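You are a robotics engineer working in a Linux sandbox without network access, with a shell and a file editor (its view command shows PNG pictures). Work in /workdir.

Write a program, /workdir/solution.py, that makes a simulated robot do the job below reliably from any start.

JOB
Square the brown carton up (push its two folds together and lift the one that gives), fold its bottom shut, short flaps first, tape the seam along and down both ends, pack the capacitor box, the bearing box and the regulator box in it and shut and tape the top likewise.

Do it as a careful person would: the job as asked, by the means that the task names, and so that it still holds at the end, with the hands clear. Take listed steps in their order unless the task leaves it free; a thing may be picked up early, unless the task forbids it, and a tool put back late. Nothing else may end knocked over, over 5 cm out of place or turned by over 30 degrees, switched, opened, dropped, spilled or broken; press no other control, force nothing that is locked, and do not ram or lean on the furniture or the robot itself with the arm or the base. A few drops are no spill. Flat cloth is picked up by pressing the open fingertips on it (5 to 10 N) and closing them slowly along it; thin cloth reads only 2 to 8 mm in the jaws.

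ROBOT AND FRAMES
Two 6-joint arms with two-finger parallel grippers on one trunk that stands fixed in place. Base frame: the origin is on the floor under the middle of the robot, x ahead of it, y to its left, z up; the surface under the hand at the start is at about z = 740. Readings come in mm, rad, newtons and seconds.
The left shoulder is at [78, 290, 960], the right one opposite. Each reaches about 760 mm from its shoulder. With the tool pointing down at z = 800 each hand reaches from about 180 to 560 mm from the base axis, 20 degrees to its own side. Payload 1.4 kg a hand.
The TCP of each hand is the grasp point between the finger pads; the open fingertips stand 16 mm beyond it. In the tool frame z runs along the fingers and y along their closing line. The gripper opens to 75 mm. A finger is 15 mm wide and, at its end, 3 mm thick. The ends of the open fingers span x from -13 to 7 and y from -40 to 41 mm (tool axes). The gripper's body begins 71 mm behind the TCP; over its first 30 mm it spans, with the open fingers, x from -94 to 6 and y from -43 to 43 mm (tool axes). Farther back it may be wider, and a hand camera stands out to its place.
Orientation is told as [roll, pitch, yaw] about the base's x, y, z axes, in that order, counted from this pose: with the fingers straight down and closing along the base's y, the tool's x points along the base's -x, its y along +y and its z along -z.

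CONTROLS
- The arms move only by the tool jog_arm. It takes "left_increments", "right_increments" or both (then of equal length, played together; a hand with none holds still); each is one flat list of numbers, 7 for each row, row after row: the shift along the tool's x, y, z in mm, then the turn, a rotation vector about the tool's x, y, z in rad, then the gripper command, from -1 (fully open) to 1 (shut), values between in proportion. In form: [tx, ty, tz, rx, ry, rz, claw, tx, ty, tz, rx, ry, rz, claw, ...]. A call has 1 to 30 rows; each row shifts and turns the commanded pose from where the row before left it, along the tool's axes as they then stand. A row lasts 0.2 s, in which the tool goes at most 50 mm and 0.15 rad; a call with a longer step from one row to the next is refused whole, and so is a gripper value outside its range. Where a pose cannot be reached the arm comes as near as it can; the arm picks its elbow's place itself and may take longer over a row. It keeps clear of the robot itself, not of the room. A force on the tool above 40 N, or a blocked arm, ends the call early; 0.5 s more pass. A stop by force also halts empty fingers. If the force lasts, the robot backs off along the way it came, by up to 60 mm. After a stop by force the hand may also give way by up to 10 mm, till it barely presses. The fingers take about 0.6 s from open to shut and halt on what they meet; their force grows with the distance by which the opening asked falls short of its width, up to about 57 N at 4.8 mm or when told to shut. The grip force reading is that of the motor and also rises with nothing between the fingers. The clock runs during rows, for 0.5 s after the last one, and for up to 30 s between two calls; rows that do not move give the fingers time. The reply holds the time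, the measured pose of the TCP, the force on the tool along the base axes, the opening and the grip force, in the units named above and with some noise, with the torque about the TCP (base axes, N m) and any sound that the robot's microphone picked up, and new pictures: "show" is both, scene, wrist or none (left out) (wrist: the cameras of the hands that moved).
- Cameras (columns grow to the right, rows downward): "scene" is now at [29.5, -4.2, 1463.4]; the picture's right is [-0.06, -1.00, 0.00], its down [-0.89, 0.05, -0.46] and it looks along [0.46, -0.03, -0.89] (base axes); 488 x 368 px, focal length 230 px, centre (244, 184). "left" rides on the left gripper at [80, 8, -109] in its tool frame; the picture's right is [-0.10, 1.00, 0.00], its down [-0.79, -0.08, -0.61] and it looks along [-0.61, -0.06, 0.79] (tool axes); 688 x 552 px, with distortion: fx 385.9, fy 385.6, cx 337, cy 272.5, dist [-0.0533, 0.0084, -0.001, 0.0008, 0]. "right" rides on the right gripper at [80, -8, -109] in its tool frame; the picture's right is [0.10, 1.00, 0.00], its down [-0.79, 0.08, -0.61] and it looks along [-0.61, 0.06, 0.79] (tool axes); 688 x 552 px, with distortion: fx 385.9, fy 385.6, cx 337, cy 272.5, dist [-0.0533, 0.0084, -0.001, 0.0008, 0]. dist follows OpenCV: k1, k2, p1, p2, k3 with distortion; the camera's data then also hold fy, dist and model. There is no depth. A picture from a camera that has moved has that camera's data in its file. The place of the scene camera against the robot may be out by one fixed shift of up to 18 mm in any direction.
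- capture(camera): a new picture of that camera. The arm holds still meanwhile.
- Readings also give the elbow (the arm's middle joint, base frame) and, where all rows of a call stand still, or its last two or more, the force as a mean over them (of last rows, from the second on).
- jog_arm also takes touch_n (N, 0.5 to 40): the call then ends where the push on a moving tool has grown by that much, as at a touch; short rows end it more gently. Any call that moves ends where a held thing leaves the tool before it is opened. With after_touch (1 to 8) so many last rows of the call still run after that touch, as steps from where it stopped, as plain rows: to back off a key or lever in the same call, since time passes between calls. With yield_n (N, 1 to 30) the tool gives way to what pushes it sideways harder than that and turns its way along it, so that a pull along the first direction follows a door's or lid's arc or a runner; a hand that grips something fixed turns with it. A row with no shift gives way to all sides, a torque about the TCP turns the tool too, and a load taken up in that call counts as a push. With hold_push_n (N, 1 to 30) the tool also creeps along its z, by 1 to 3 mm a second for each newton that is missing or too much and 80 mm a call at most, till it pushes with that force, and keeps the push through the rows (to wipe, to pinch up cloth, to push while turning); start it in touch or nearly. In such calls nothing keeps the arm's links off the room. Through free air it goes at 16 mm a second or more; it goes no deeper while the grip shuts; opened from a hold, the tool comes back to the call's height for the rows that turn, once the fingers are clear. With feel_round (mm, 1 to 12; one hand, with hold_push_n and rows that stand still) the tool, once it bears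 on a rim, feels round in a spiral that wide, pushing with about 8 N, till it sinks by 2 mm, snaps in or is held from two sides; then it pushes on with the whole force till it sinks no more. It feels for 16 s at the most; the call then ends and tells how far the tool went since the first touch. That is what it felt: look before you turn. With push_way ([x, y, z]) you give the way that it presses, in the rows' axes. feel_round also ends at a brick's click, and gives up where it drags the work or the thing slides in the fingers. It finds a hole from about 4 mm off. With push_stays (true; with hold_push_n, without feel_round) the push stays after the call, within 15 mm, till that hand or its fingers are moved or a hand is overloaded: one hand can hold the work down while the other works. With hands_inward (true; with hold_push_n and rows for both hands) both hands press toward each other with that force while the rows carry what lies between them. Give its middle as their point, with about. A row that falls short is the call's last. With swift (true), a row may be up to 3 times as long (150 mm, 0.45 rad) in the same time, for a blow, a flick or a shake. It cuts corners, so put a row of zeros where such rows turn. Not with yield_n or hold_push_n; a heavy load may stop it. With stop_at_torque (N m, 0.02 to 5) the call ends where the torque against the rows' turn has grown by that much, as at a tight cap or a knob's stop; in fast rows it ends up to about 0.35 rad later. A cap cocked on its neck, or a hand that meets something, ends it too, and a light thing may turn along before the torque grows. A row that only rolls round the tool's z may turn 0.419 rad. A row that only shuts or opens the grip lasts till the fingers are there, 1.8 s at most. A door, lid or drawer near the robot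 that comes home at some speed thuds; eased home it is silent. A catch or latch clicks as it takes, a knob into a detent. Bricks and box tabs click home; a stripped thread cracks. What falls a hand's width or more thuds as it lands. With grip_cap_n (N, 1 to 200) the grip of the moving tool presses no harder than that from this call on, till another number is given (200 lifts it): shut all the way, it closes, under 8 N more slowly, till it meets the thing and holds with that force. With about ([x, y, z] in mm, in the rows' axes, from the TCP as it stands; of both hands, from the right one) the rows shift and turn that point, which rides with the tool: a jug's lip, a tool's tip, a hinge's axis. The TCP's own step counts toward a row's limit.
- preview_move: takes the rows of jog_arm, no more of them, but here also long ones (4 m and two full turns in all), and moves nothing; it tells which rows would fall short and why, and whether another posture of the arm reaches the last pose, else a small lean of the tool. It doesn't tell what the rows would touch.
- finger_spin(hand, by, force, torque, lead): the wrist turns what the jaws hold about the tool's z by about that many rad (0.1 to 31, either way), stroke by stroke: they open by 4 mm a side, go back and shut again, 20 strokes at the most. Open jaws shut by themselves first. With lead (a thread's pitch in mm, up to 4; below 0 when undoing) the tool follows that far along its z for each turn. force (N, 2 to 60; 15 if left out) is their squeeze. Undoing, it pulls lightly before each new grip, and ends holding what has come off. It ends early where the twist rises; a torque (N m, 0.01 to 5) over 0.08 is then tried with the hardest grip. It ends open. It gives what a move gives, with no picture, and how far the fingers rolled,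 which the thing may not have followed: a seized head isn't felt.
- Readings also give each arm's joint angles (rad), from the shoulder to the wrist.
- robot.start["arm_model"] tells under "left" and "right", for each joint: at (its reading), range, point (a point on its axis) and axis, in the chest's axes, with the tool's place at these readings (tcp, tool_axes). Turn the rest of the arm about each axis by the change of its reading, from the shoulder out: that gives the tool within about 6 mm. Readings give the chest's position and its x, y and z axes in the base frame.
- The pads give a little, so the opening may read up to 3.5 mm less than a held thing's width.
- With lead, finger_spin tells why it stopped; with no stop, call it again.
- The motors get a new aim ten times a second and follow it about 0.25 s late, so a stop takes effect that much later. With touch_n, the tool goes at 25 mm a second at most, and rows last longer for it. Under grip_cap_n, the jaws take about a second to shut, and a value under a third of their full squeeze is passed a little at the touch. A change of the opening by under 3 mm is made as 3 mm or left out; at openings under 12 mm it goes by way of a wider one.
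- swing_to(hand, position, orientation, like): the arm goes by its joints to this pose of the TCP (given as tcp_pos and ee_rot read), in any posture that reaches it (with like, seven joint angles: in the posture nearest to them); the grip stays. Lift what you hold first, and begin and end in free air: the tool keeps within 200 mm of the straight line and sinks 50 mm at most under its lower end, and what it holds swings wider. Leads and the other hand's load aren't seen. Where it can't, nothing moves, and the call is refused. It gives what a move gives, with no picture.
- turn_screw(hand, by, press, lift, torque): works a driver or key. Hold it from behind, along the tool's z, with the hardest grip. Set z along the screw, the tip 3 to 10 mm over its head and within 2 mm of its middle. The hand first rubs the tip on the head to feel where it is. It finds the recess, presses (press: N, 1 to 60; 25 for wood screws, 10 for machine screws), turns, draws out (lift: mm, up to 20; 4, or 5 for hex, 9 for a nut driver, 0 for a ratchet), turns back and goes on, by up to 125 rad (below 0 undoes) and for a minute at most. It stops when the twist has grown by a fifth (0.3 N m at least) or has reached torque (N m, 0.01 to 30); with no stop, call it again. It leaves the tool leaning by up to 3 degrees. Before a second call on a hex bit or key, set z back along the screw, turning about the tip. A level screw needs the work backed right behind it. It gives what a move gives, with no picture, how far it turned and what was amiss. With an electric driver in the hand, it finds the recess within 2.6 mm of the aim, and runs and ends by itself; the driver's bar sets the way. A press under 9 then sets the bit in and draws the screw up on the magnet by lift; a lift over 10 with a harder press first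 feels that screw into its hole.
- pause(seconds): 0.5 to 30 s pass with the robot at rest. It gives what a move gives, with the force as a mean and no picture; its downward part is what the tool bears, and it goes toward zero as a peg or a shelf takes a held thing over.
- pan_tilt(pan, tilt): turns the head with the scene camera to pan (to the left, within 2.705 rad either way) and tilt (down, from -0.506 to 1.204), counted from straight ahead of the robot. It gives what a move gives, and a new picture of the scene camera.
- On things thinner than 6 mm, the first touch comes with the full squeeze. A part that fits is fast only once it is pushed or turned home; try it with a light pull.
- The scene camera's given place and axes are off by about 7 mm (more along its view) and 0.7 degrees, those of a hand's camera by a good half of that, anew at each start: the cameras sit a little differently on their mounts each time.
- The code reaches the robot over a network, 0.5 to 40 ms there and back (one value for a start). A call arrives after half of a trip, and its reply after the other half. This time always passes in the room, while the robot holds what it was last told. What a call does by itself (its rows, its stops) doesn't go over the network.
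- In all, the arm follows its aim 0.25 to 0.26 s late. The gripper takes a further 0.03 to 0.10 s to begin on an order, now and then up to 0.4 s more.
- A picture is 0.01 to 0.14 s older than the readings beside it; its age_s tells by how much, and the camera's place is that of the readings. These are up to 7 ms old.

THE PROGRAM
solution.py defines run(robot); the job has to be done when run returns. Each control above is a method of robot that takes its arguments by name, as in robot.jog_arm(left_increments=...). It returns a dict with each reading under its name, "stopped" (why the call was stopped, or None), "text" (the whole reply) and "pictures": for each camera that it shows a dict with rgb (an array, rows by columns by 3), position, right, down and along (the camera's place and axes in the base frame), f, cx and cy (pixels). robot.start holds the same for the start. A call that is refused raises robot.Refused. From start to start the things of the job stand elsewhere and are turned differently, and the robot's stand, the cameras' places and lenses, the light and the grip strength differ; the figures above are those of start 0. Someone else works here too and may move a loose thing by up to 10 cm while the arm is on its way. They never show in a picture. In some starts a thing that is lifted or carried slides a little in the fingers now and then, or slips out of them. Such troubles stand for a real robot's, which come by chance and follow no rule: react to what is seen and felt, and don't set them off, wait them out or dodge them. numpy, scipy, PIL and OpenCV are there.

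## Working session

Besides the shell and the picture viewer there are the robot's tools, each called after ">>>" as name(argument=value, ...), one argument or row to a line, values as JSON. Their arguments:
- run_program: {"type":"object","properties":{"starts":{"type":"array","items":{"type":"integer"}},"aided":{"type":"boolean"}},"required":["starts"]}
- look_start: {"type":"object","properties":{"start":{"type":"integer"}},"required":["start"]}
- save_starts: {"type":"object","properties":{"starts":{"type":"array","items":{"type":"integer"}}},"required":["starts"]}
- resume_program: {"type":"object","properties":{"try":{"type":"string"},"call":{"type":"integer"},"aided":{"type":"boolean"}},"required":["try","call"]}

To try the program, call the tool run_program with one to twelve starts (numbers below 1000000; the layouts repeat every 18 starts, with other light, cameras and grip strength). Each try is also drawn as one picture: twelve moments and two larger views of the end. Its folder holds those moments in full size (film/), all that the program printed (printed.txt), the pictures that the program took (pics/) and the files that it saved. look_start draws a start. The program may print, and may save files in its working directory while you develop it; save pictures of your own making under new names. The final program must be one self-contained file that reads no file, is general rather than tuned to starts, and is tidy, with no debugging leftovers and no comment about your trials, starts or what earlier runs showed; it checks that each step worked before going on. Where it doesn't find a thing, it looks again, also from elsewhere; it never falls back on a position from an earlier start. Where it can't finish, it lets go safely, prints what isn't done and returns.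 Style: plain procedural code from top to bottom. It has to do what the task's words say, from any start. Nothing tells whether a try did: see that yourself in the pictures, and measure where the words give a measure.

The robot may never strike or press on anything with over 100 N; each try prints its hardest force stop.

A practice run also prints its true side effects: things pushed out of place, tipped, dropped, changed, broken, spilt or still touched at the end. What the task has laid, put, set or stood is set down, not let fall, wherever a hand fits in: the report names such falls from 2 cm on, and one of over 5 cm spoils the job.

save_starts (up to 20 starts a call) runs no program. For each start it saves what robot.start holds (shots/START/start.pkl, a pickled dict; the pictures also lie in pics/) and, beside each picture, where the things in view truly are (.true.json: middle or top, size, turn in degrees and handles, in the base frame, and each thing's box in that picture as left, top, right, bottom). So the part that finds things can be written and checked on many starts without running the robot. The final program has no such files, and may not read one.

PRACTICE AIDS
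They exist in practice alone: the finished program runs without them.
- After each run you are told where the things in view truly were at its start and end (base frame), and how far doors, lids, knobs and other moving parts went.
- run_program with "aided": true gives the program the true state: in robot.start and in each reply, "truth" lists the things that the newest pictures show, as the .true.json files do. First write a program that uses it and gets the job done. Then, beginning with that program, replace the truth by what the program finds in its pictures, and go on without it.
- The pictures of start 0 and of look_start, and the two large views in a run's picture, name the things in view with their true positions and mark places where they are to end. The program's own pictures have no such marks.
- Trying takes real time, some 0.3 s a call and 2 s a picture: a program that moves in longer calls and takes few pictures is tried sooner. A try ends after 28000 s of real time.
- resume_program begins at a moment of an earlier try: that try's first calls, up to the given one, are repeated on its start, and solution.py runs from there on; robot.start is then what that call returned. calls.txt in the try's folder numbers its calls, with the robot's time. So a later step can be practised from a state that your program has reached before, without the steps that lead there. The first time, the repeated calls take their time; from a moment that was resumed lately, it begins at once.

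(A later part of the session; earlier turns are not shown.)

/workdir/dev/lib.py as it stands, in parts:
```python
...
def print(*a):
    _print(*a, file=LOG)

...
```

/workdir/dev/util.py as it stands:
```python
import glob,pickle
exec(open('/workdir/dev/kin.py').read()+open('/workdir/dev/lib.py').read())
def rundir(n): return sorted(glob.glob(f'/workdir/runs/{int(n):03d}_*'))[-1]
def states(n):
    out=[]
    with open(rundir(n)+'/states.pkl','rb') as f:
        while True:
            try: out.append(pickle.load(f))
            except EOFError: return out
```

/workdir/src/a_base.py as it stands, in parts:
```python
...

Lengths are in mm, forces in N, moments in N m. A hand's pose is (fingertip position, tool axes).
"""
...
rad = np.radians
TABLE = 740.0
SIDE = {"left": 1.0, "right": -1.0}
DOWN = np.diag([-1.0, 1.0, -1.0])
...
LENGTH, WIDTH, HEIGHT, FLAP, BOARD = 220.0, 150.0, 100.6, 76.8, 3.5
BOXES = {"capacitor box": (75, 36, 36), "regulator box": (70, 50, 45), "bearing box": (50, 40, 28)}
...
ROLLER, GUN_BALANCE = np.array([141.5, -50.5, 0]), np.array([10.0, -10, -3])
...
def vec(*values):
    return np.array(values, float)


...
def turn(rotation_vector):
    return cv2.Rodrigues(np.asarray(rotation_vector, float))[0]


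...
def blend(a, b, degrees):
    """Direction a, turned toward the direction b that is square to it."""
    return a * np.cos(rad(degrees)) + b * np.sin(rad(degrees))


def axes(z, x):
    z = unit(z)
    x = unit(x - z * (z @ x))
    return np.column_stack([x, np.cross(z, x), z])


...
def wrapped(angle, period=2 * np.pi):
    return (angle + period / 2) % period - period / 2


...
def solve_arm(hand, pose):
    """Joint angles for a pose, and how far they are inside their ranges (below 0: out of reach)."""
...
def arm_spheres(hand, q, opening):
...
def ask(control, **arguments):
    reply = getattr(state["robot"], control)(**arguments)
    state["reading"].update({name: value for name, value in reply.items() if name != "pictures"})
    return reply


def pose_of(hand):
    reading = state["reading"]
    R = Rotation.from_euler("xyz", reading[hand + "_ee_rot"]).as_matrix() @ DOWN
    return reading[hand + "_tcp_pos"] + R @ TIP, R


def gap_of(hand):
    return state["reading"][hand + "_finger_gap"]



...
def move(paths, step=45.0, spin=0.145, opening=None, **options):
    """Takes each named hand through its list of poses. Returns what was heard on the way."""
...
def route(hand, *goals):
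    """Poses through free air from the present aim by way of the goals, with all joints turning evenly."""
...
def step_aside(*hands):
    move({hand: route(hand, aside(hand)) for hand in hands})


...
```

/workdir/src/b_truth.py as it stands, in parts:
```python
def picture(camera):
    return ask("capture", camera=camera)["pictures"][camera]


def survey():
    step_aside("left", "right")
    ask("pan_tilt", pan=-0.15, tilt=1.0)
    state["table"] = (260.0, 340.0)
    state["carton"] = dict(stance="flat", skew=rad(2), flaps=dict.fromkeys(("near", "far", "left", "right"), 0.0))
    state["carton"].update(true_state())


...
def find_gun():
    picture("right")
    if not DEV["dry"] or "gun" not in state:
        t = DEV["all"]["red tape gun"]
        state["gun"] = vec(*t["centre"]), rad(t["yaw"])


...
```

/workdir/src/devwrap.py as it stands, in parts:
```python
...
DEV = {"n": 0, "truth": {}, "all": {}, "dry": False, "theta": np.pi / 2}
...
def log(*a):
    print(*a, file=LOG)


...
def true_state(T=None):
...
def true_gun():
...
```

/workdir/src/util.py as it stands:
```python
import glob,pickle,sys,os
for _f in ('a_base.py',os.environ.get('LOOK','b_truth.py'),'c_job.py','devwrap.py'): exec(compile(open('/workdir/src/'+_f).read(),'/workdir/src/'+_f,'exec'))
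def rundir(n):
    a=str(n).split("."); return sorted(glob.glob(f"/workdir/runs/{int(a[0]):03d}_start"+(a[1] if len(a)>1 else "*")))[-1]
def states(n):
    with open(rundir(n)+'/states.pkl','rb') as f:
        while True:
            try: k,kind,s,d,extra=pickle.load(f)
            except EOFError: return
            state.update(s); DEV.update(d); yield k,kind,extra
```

View /workdir/pics/s.png

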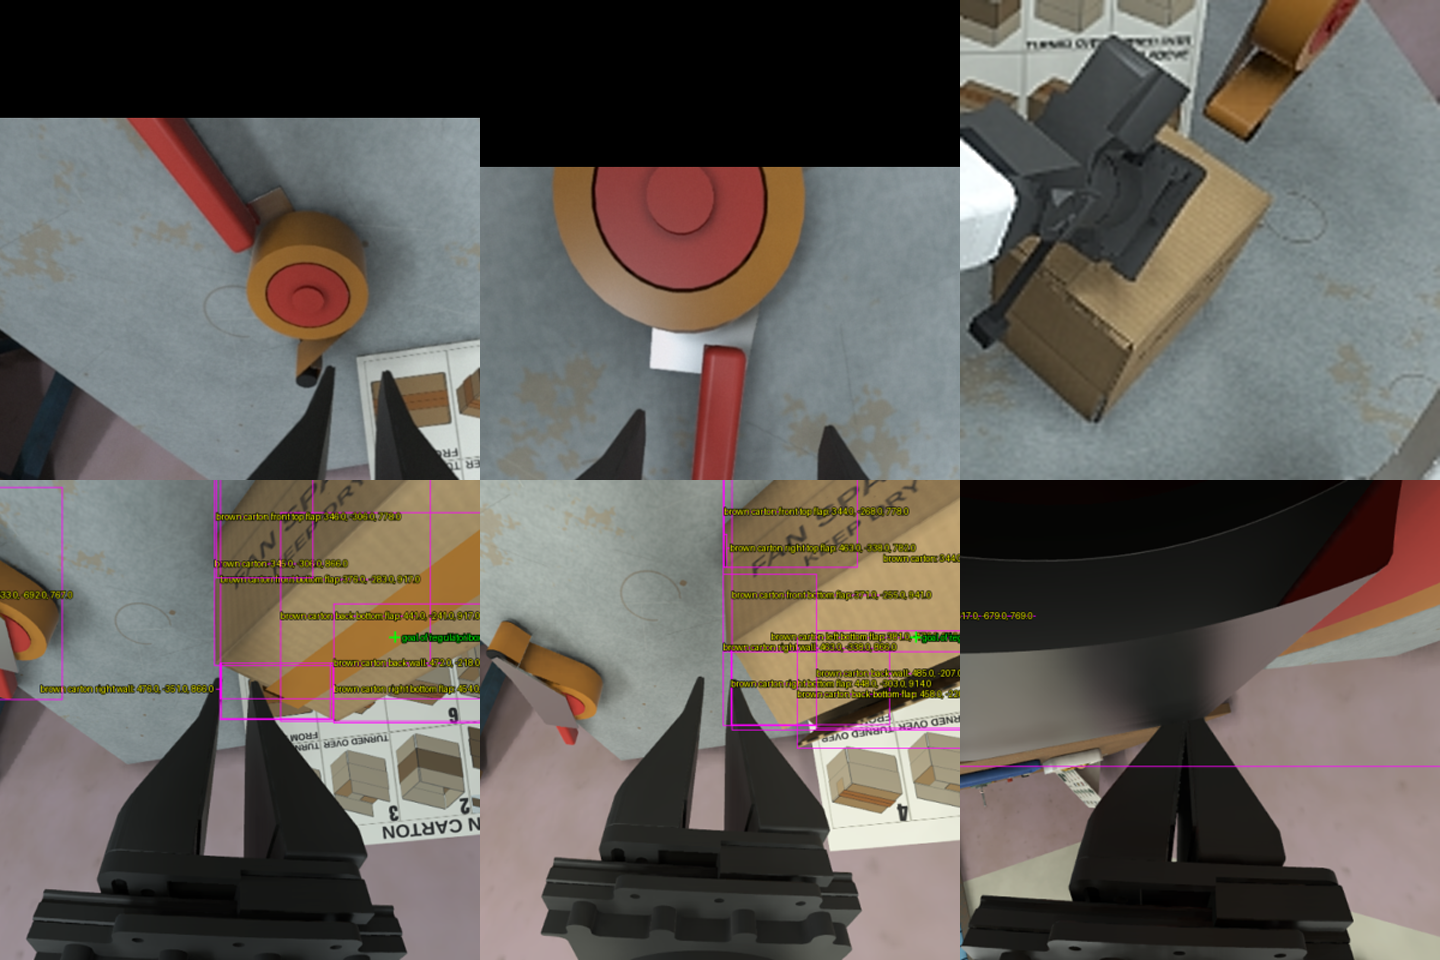

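```bash
cd /workdir/src; cat > b_look.py <<'E'


# ---------------------------------------------------------------- pictures

def view_of(camera, picture):
    """A picture without distortion or colour cast, its camera's corrected pose, and what the arms hide in it."""
    zoom = 2 if camera == "scene" else 1
    K = vec((picture["f"], 0, picture["cx"]), (0, picture.get("fy", picture["f"]), picture["cy"]), Z)
    rgb = cv2.undistort(picture["rgb"], K, vec(*picture.get("dist", [0] * 5)))
    rgb = cv2.GaussianBlur(cv2.resize(rgb.astype(np.float32), None, fx=zoom, fy=zoom), (0, 0), 0.8)
    shift, twist = state["mounts"].get(camera, np.zeros((2, 3)))
    R = np.column_stack([picture["right"], picture["down"], picture["along"]])
    view = {"place": picture["position"] + R @ shift, "axes": R @ turn(twist), "f": zoom * K[0, 0],
            "centre": zoom * (K[:2, 2] + 0.5) - 0.5, "hidden": np.zeros(rgb.shape[:2], np.uint8), "evidence": {}}
    for hand in SIDE:
        spheres = arm_spheres(hand, solve_arm(hand, pose_of(hand))[0], gap_of(hand))
        depths = (spheres[:, :3] - view["place"]) @ view["axes"][:, 2]
        for spot, radius, depth in zip(project(view, spheres[:, :3]), spheres[:, 3] + 4 * zoom, depths):
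            if depth > radius + 45:
                cv2.circle(view["hidden"], spot.astype(int), int(view["f"] * radius / depth), 1, -1)
    if camera not in state["white"]:
        table = vec(*itertools.product(range(280, 640, 10), range(-620, 330, 10), [TABLE]))
        seen = sample(view, rgb * (1 - view["hidden"][..., None]), table)
        state["white"][camera] = np.median(seen[seen.min(1) > np.maximum(0.72 * seen.max(1), 60)], axis=0)
    view["hsv"] = cv2.cvtColor(rgb / state["white"][camera], cv2.COLOR_RGB2HSV)
    return view


def look(camera):
    return view_of(camera, ask("capture", camera=camera)["pictures"][camera])


def project(view, points):
    local = (points - view["place"]) @ view["axes"]
    return view["centre"] + view["f"] * local[..., :2] / np.maximum(local[..., 2:], 20)


def point_at(view, pixel, height):
    ray = view["axes"] @ (*(pixel - view["centre"]) / view["f"], 1)
    return view["place"] + ray * (height - view["place"][2]) / min(ray[2], -0.01)


def sample(view, image, points):
    columns, rows = project(view, points).round().astype(int).T
    inside = (columns >= 0) & (rows >= 0) & (columns < image.shape[1]) & (rows < image.shape[0])
    return image[rows[inside], columns[inside]]


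def likeness(view, colour):
    """How well each pixel matches a colour, from 0 to 1."""
    hue, saturation, value = cv2.split(view["hsv"])
    if colour == "gripper":
        return np.clip((0.85 - value) / 0.3, 0, 1) * (saturation < 0.45)
    middle, spread, least = COLOURS[colour]
    return (np.clip((spread - abs(wrapped(hue - middle, 360))) / 6 + 0.5, 0, 1)
            * np.clip((saturation - least) / 0.14 + 0.5, 0, 1) * (value > 0.12))


def evidence(view, colour):
    """For each pixel: 1 for the colour, -1 for background, and near 0 for what may be in front of it."""
    if colour not in view["evidence"]:
        match = likeness(view, colour)
        _, saturation, value = cv2.split(view["hsv"])
        against = np.where(view["hidden"] | (value < 0.2), 0.05, np.where(saturation > 0.33, 0.5, 1))
        view["evidence"][colour] = (match - (1 - match) * (1 if colour == "gripper" else against)).astype(np.float32)
    return view["evidence"][colour]


def agreement(view, shape):
    """Draws a shape, a list of convex parts as (colour, corners) from back to front: evidence for it, and its area."""
    outlines = [project(view, corners) for _, corners in shape]
    spots, size = np.vstack(outlines), view["hidden"].shape[::-1]
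    low, high = (np.clip(limit, 0, size).astype(int) for limit in (spots.min(0), spots.max(0) + 2))
    if (high <= low).any():
        return 0.0, 1
    canvas = np.zeros((high - low)[::-1], np.uint8)
    colours = [None] + list({colour for colour, _ in shape if colour})
    for (colour, _), outline in zip(shape, outlines):
        cv2.fillConvexPoly(canvas, cv2.convexHull((16 * (outline - low)).astype(np.int32)), colours.index(colour), shift=4)
    window = np.s_[low[1]:high[1], low[0]:high[0]]
    return (sum(float(np.sum(evidence(view, colour)[window], where=canvas == i)) for i, colour in enumerate(colours) if colour),
            1 + cv2.countNonZero(canvas))


def fit(view, shape_of, guess, steps, stiffness=0.0):
    """Adjusts the numbers of a shape until it covers its colours: numbers, evidence, and evidence per pixel."""
    area = agreement(view, shape_of(vec(*guess)))[1]

    def cost(change):
        return np.sum(stiffness * change ** 2) - agreement(view, shape_of(guess + change * steps))[0] / area

    change = np.zeros(len(steps))
    for size in (1, -0.5, 0.25):
        simplex = change + size * np.eye(len(steps) + 1, len(steps), -1)
        change = minimize(cost, change, method="Nelder-Mead",
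                          options={"initial_simplex": simplex, "xatol": 0.04, "fatol": 1, "maxfev": 60 * len(steps)}).x
    numbers = guess + change * steps
    total, area = agreement(view, shape_of(numbers))
    return numbers, total, total / area


def best_fit(view, candidates, steps, keep=3):
    """Fits the most promising of several (label, shape function, guess): label, numbers and evidence per pixel."""
    ranked = sorted(candidates, key=lambda candidate: -agreement(view, candidate[1](vec(*candidate[2])))[0])
    fits = [(label, *fit(view, shape_of, guess, steps)) for label, shape_of, guess in ranked[:keep]]
    label, numbers, _, share = max(fits, key=lambda result: result[2], default=(None, None, 0, 0))
    return label, numbers, share


def patches(view, colour, height, least):
    """Places within the arms' range where at least so many square mm of a colour show, largest first."""
    mask = cv2.morphologyEx((likeness(view, colour) > 0.5).astype(np.uint8), cv2.MORPH_CLOSE, np.ones((5, 5)))
    _, _, stats, middles = cv2.connectedComponentsWithStats(mask)
    places = []
    for i in 1 + np.argsort(-stats[1:, cv2.CC_STAT_AREA]):
        place = point_at(view, middles[i], height)
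        area = stats[i, cv2.CC_STAT_AREA] * ((place - view["place"]) @ view["axes"][:, 2] / view["f"]) ** 2
        if area > least and 150 < place[0] < 800 and -880 < place[1] < 560:
            places.append(place)
    return places[:3]


# ---------------------------------------------------------------- shapes of the things

def prism(outline, low, high):
    return vec(*[(x, y, z) for x, y in outline for z in (low, high)])


def disc(x, y, radius):
    return [(x + radius * np.cos(angle), y + radius * np.sin(angle)) for angle in np.arange(20) * np.pi / 10]


def box_shape(name, size, numbers):
    x, y, yaw, floor = numbers
    corners = prism(itertools.product((-size[0] / 2, size[0] / 2), (-size[1] / 2, size[1] / 2)), 0, size[2])
    return [(name, corners @ turn(yaw * Z).T + (x, y, floor))]


def carton_shape(carton, numbers):
    x, y, yaw, skew = numbers
    along, across, _ = turn(yaw * Z).T
    lying = carton["stance"] in ("flat", "lying")
    up, side = (-across, Z) if lying else (Z, across)
    slant, normal = np.cos(skew) * along + np.sin(skew) * side, np.sin(skew) * along - np.cos(skew) * side
    length, width = (LENGTH / 2 + BOARD * np.sin(skew)) * along, (WIDTH / 2 + BOARD * np.sin(skew)) * slant
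    depth = (HEIGHT + (BOARD / 2 if carton["floor"] else FLAP)) * up
    rim = vec(x, y, TABLE) + (width + HEIGHT / 2 * up + 2 * BOARD * np.cos(skew) ** 2 * Z if lying else depth)
    shape = [("card", rim - depth + vec(length + width, length - width, width - length, -length - width))] * carton["floor"]
    for name, hinge, half, inward in (("near", rim - width, length, side), ("far", rim + width, length, -side),
                                      ("left", rim - length, width, normal), ("right", rim + length, width, -normal)):
        for reach in (-depth, FLAP * blend(up, inward, carton["flaps"][name])):
            shape.append(("card", hinge + vec(half, -half, reach + half, reach - half)))
    return shape


GUN_PARTS = (("red", prism(itertools.product((-153, -33), (-29, -5)), -17, 17), (-93, -17, 0)),
             ("tape", prism(disc(33, 7.5, 55), -24, 24), (33, 7.5, 0)),
             ("tape", prism([(50, -45), (130, -50)], -24, 24), (100, -48, 0)),
             ("tape", prism(disc(*ROLLER[:2], 12), -24, 24), ROLLER),
             (None, prism(disc(*ROLLER[:2], 12), 24, 26), (0, 0, 2000)),
             ("red", prism(disc(33, 7.5, 38), 24, 25), (0, 0, 2000)),
             ("red", prism(disc(33, 7.5, 38), -25, -24), (0, 0, -2000)),
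             (None, prism([(-45, 20), (-45, -30), (140, -62), (152, -48), (132, -24), (45, 20)], -29, -27), (0, 0, -3000)))


def gun_shape(view, place, G):
    sight = G.T @ (place - view["place"])
    return [(colour, place + corners @ G.T) for colour, corners, _ in sorted(GUN_PARTS, key=lambda part: -sight @ part[2])]
E
./sub a_base.py <<'E'
import least_squares
===>
import least_squares, minimize
=====
import re

===>
import re
from functools import partial

=====
state = {}
===>
# Hue, its spread and the least saturation, with the table taken as white.
COLOURS = {"card": (31, 11, 0.22), "tape": (29, 10, 0.54), "red": (2, 14, 0.42), "capacitor box": (50, 11, 0.36),
           "bearing box": (218, 25, 0.28), "regulator box": (137, 35, 0.2)}

state = {}
E
cat > vt.py <<'E'
import os; os.environ['LOOK']='b_truth.py'
exec(open('/workdir/src/util.py').read()); exec(compile(open('/workdir/src/b_look.py').read(),'b_look.py','exec'))
def pics(run,cams=('scene',)):
    W={}
    for k,kind,extra in states(run):
        if kind in('capture','pan_tilt'):
            for c,p in extra.items():
                if c in cams:
                    p=dict(p,rgb=cv2.imread(f'{rundir(run)}/c{k:04d}_{c}.png')[:,:,::-1].copy())
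                    if int(str(run).split('.')[0])<72: state['white']=W; state['mounts']=MOUNTS
                    if 'carton' in state: state['carton'].setdefault('floor',state['carton'].get('taped',False))
                    yield k,c,p
MOUNTS={}
tiles=[]
def tile(view,shape,text='',size=320,pad=.15,colour=None):
    im=(cv2.cvtColor(view['hsv'],cv2.COLOR_HSV2BGR)*140).clip(0,255).astype(np.uint8)
    if colour: im=cv2.cvtColor((evidence(view,colour)*127+128).astype(np.uint8),cv2.COLOR_GRAY2BGR)
    P=[project(view,c) for _,c in shape]; A=np.vstack(P).clip(0,im.shape[1::-1]); m=(A.min(0)+A.max(0))/2; r=np.ptp(A,axis=0).max()*(.5+pad)+1; s=size/2/r
    im=cv2.warpAffine(im,np.array([[s,0,size/2-s*m[0]],[0,s,size/2-s*m[1]]]),(size,size),flags=cv2.INTER_CUBIC)
    for p in P: cv2.polylines(im,[cv2.convexHull((((p-m)*s+size/2)*16).clip(-1e6,1e6).astype(np.int32))],True,(0,255,0),1,cv2.LINE_AA,4)
    cv2.putText(im,text,(3,13),0,.45,(255,255,0),1); tiles.append(im)
def sheet(cols=5):
    T=tiles+[tiles[0]*0]*(-len(tiles)%cols); cv2.imwrite('/workdir/pics/s.png',np.vstack([np.hstack(T[i:i+cols]) for i in range(0,len(T),cols)]))
E
cat > /tmp/v1.py <<'E'
exec(open('/workdir/src/vt.py').read())
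for run in('63.0','63.8','63.16','62.3','59.17'):
    k,c,p=next(pics(run)); t0=time.time(); v=view_of(c,p); out=[]
    for n,size in BOXES.items():
        t=DEV['all'][n]; f=lambda u:box_shape(n,size,(*u,TABLE))
        _,u,s=best_fit(v,[(0,f,(*pl[:2],y)) for pl in patches(v,n,TABLE+size[2]/2,400) for y in rad(np.arange(0,180,20))],(6,6,.2))
        out+=[n[:3],(u[:2]-t['centre'][:2]).round(),round(np.degrees(wrapped(u[2]-rad(t['yaw']),np.pi))),round(s,2)]
        if run=='63.8': tile(v,f(u),n,pad=.4)
    T=true_state(DEV['all']); C=dict(stance='flat',floor=False,flaps=dict.fromkeys(("near","far","left","right"),0.)); f=lambda u:carton_shape(C,(*u,rad(2)))
    _,u,s=best_fit(v,[(0,f,(*(pl-75*turn(y*Z)@X)[:2],y)) for pl in patches(v,'card',TABLE,20000) for y in rad(np.arange(-170,0,15))],(15,15,.1))
    out+=['flat',(u[:2]-T['at'][:2]).round(),np.degrees(u[2]-T['yaw']).round(1),round(s,2)]
    if run=='63.8': tile(v,f(u))
    t=DEV['all'].get('red tape gun'); f=lambda u:gun_shape(v,vec(u[0],u[1],769),turn(u[2]*Z))
    _,u,s=best_fit(v,[(0,f,(*(pl-turn(y*Z)@(38,3,0))[:2],y)) for pl in patches(v,'tape',TABLE+30,2000) for y in rad(np.arange(-180,180,12))],(8,8,.1))
    if t: out+=['gun',(u[:2]-t['centre'][:2]).round(),np.degrees(u[2]-rad(t['yaw'])).round(1),round(s,2)]
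    if run=='63.8': tile(v,f(u))
    print(run,*out,'%.1fs'%(time.time()-t0))
for k,c,p in pics('63.0',('right','scene')):
    v=view_of(c,p)
    if k in(146,154,348,192,213):
        t=DEV['all']['red tape gun']; c0,G=(vec(*t['centre']),turn(rad(t['yaw'])*Z)) if c=='right' else true_gun()
        f=lambda u:gun_shape(v,c0+u[:3],turn(u[3:])@G); u,_,s=fit(v,f,np.zeros(6),(12,12,12,.06,.06,.06),.002); print(k,u[:3].round(),np.degrees(u[3:]).round(),round(s,2)); tile(v,f(u),str(k),pad=.05)
sheet()
E
python3 /tmp/v1.py
```

```text
63.0 cap [10. 15.] 1 0.94 reg [11. 16.] 2 0.91 bea [15. 15.] -1 0.93 flat [7. 9.] 0.2 0.99 gun [13.  8.] -1.9 0.58 0.5s
63.8 cap [ 0. -4.] 0 0.95 reg [ 0. -4.] 2 0.73 bea [-170. -878.] 78 0.44 flat [-3. -6.] 0.6 0.97 gun [  6. -11.] -1.9 0.16 0.5s
63.16 cap [ 5. 12.] 2 0.96 reg [ 7. 11.] 0 0.88 bea [ 6. 12.] 2 0.92 flat [3. 4.] 0.6 0.99 gun [14. -1.] -0.2 0.64 0.4s
62.3 cap [5. 7.] 1 0.92 reg [ 7. 11.] -1 0.81 bea [2. 8.] -3 0.85 flat [-0.  7.] -0.0 0.96 gun [ 61. -21.] 130.3 0.22 0.4s
59.17 cap [ -7. -12.] 0 0.93 reg [ -8. -12.] 2 0.83 bea [-10. -12.] 1 0.88 flat [ 11. -14.] 0.4 0.85 gun [ -0. -14.] 0.0 0.52 0.5s
146 [ -6. -10. -17.] [-2.  3.  2.] 0.81
154 [ 1. 19. -9.] [-0. -2.  3.] 0.74
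192 [6. 5. 3.] [-0. -2.  1.] 0.64
213 [6. 5. 3.] [-0. -1.  1.] 0.59
348 [ -5. -14.  -8.] [-2.  3.  5.] 0.73
```

View /workdir/pics/s.png

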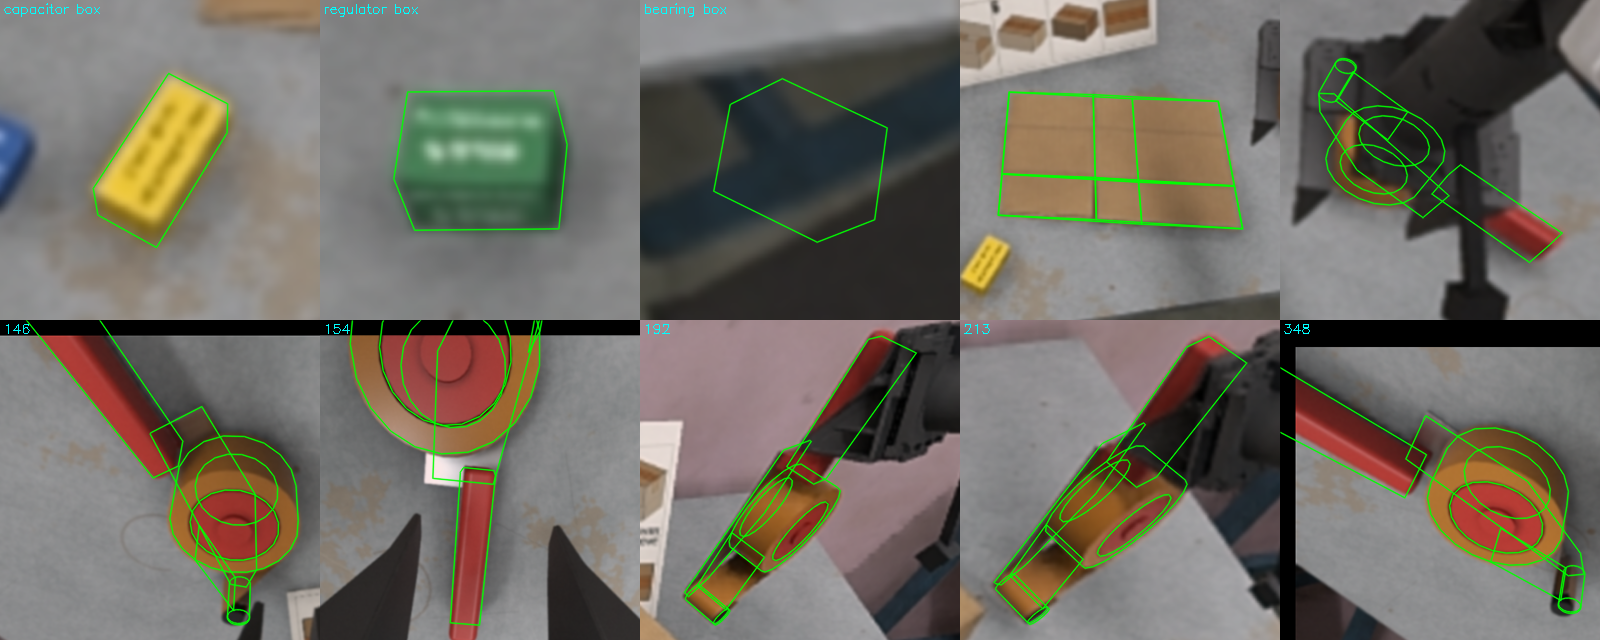

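```bash
cd /workdir/src; ./sub a_base.py <<'E'
    side = SIDE[hand]
    return vec(330, 330 * side - 30, 1000), turn(rad(10) * (side - 1) * Z) @ turn(-0.3 * Y) @ DOWN
===>
    swing = turn(rad(20 if hand == "left" else -55) * Z)
    return vec(60, 300 * SIDE[hand], 1000) + 275 * swing @ X, swing @ turn(-0.3 * Y) @ DOWN
E
cat > /tmp/x.py <<'E'
def calib():
    head = picture("scene")["position"]
    for station in (((470, 190, -50), (470, -400, 30)), ((400, 20, -75), (400, -110, 70))):
        poses = {}
        for hand, (x, y, azimuth) in zip(SIDE, station):
            tip, pointing = vec(x, y, 870), blend(blend(X, Y, azimuth), -Z, 10)
            poses[hand] = tip, axes(pointing, SIDE[hand] * np.cross(tip - head, pointing))
            log(hand, solve_arm(hand, poses[hand]))
        move({hand: route(hand, pose) for hand, pose in poses.items()}, opening=0)
        picture("scene")
    picture("left"); picture("right")
    step_aside("left", "right")
    picture("left"); picture("right")
STEPS = (survey, calib)
E
EXTRA=/tmp/x.py ./mk
```

```text
left (array([-0.1,  0.6,  2.4, -1.1,  0.6,  0.6]), np.float64(0.44617421141112446))
right (array([-0.7,  0.6,  2.3, -0.9,  0.4,  0.4]), np.float64(0.38695432981226496))
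left (array([ 0.3,  0.6,  2.3, -1.1,  0.6,  0.7]), np.float64(0.4772138222818725))
right (array([ 0. ,  0.5,  2.5, -1. ,  0.4,  0.6]), np.float64(0.39017651509733786))
dry end 12 calls 13 s 
```

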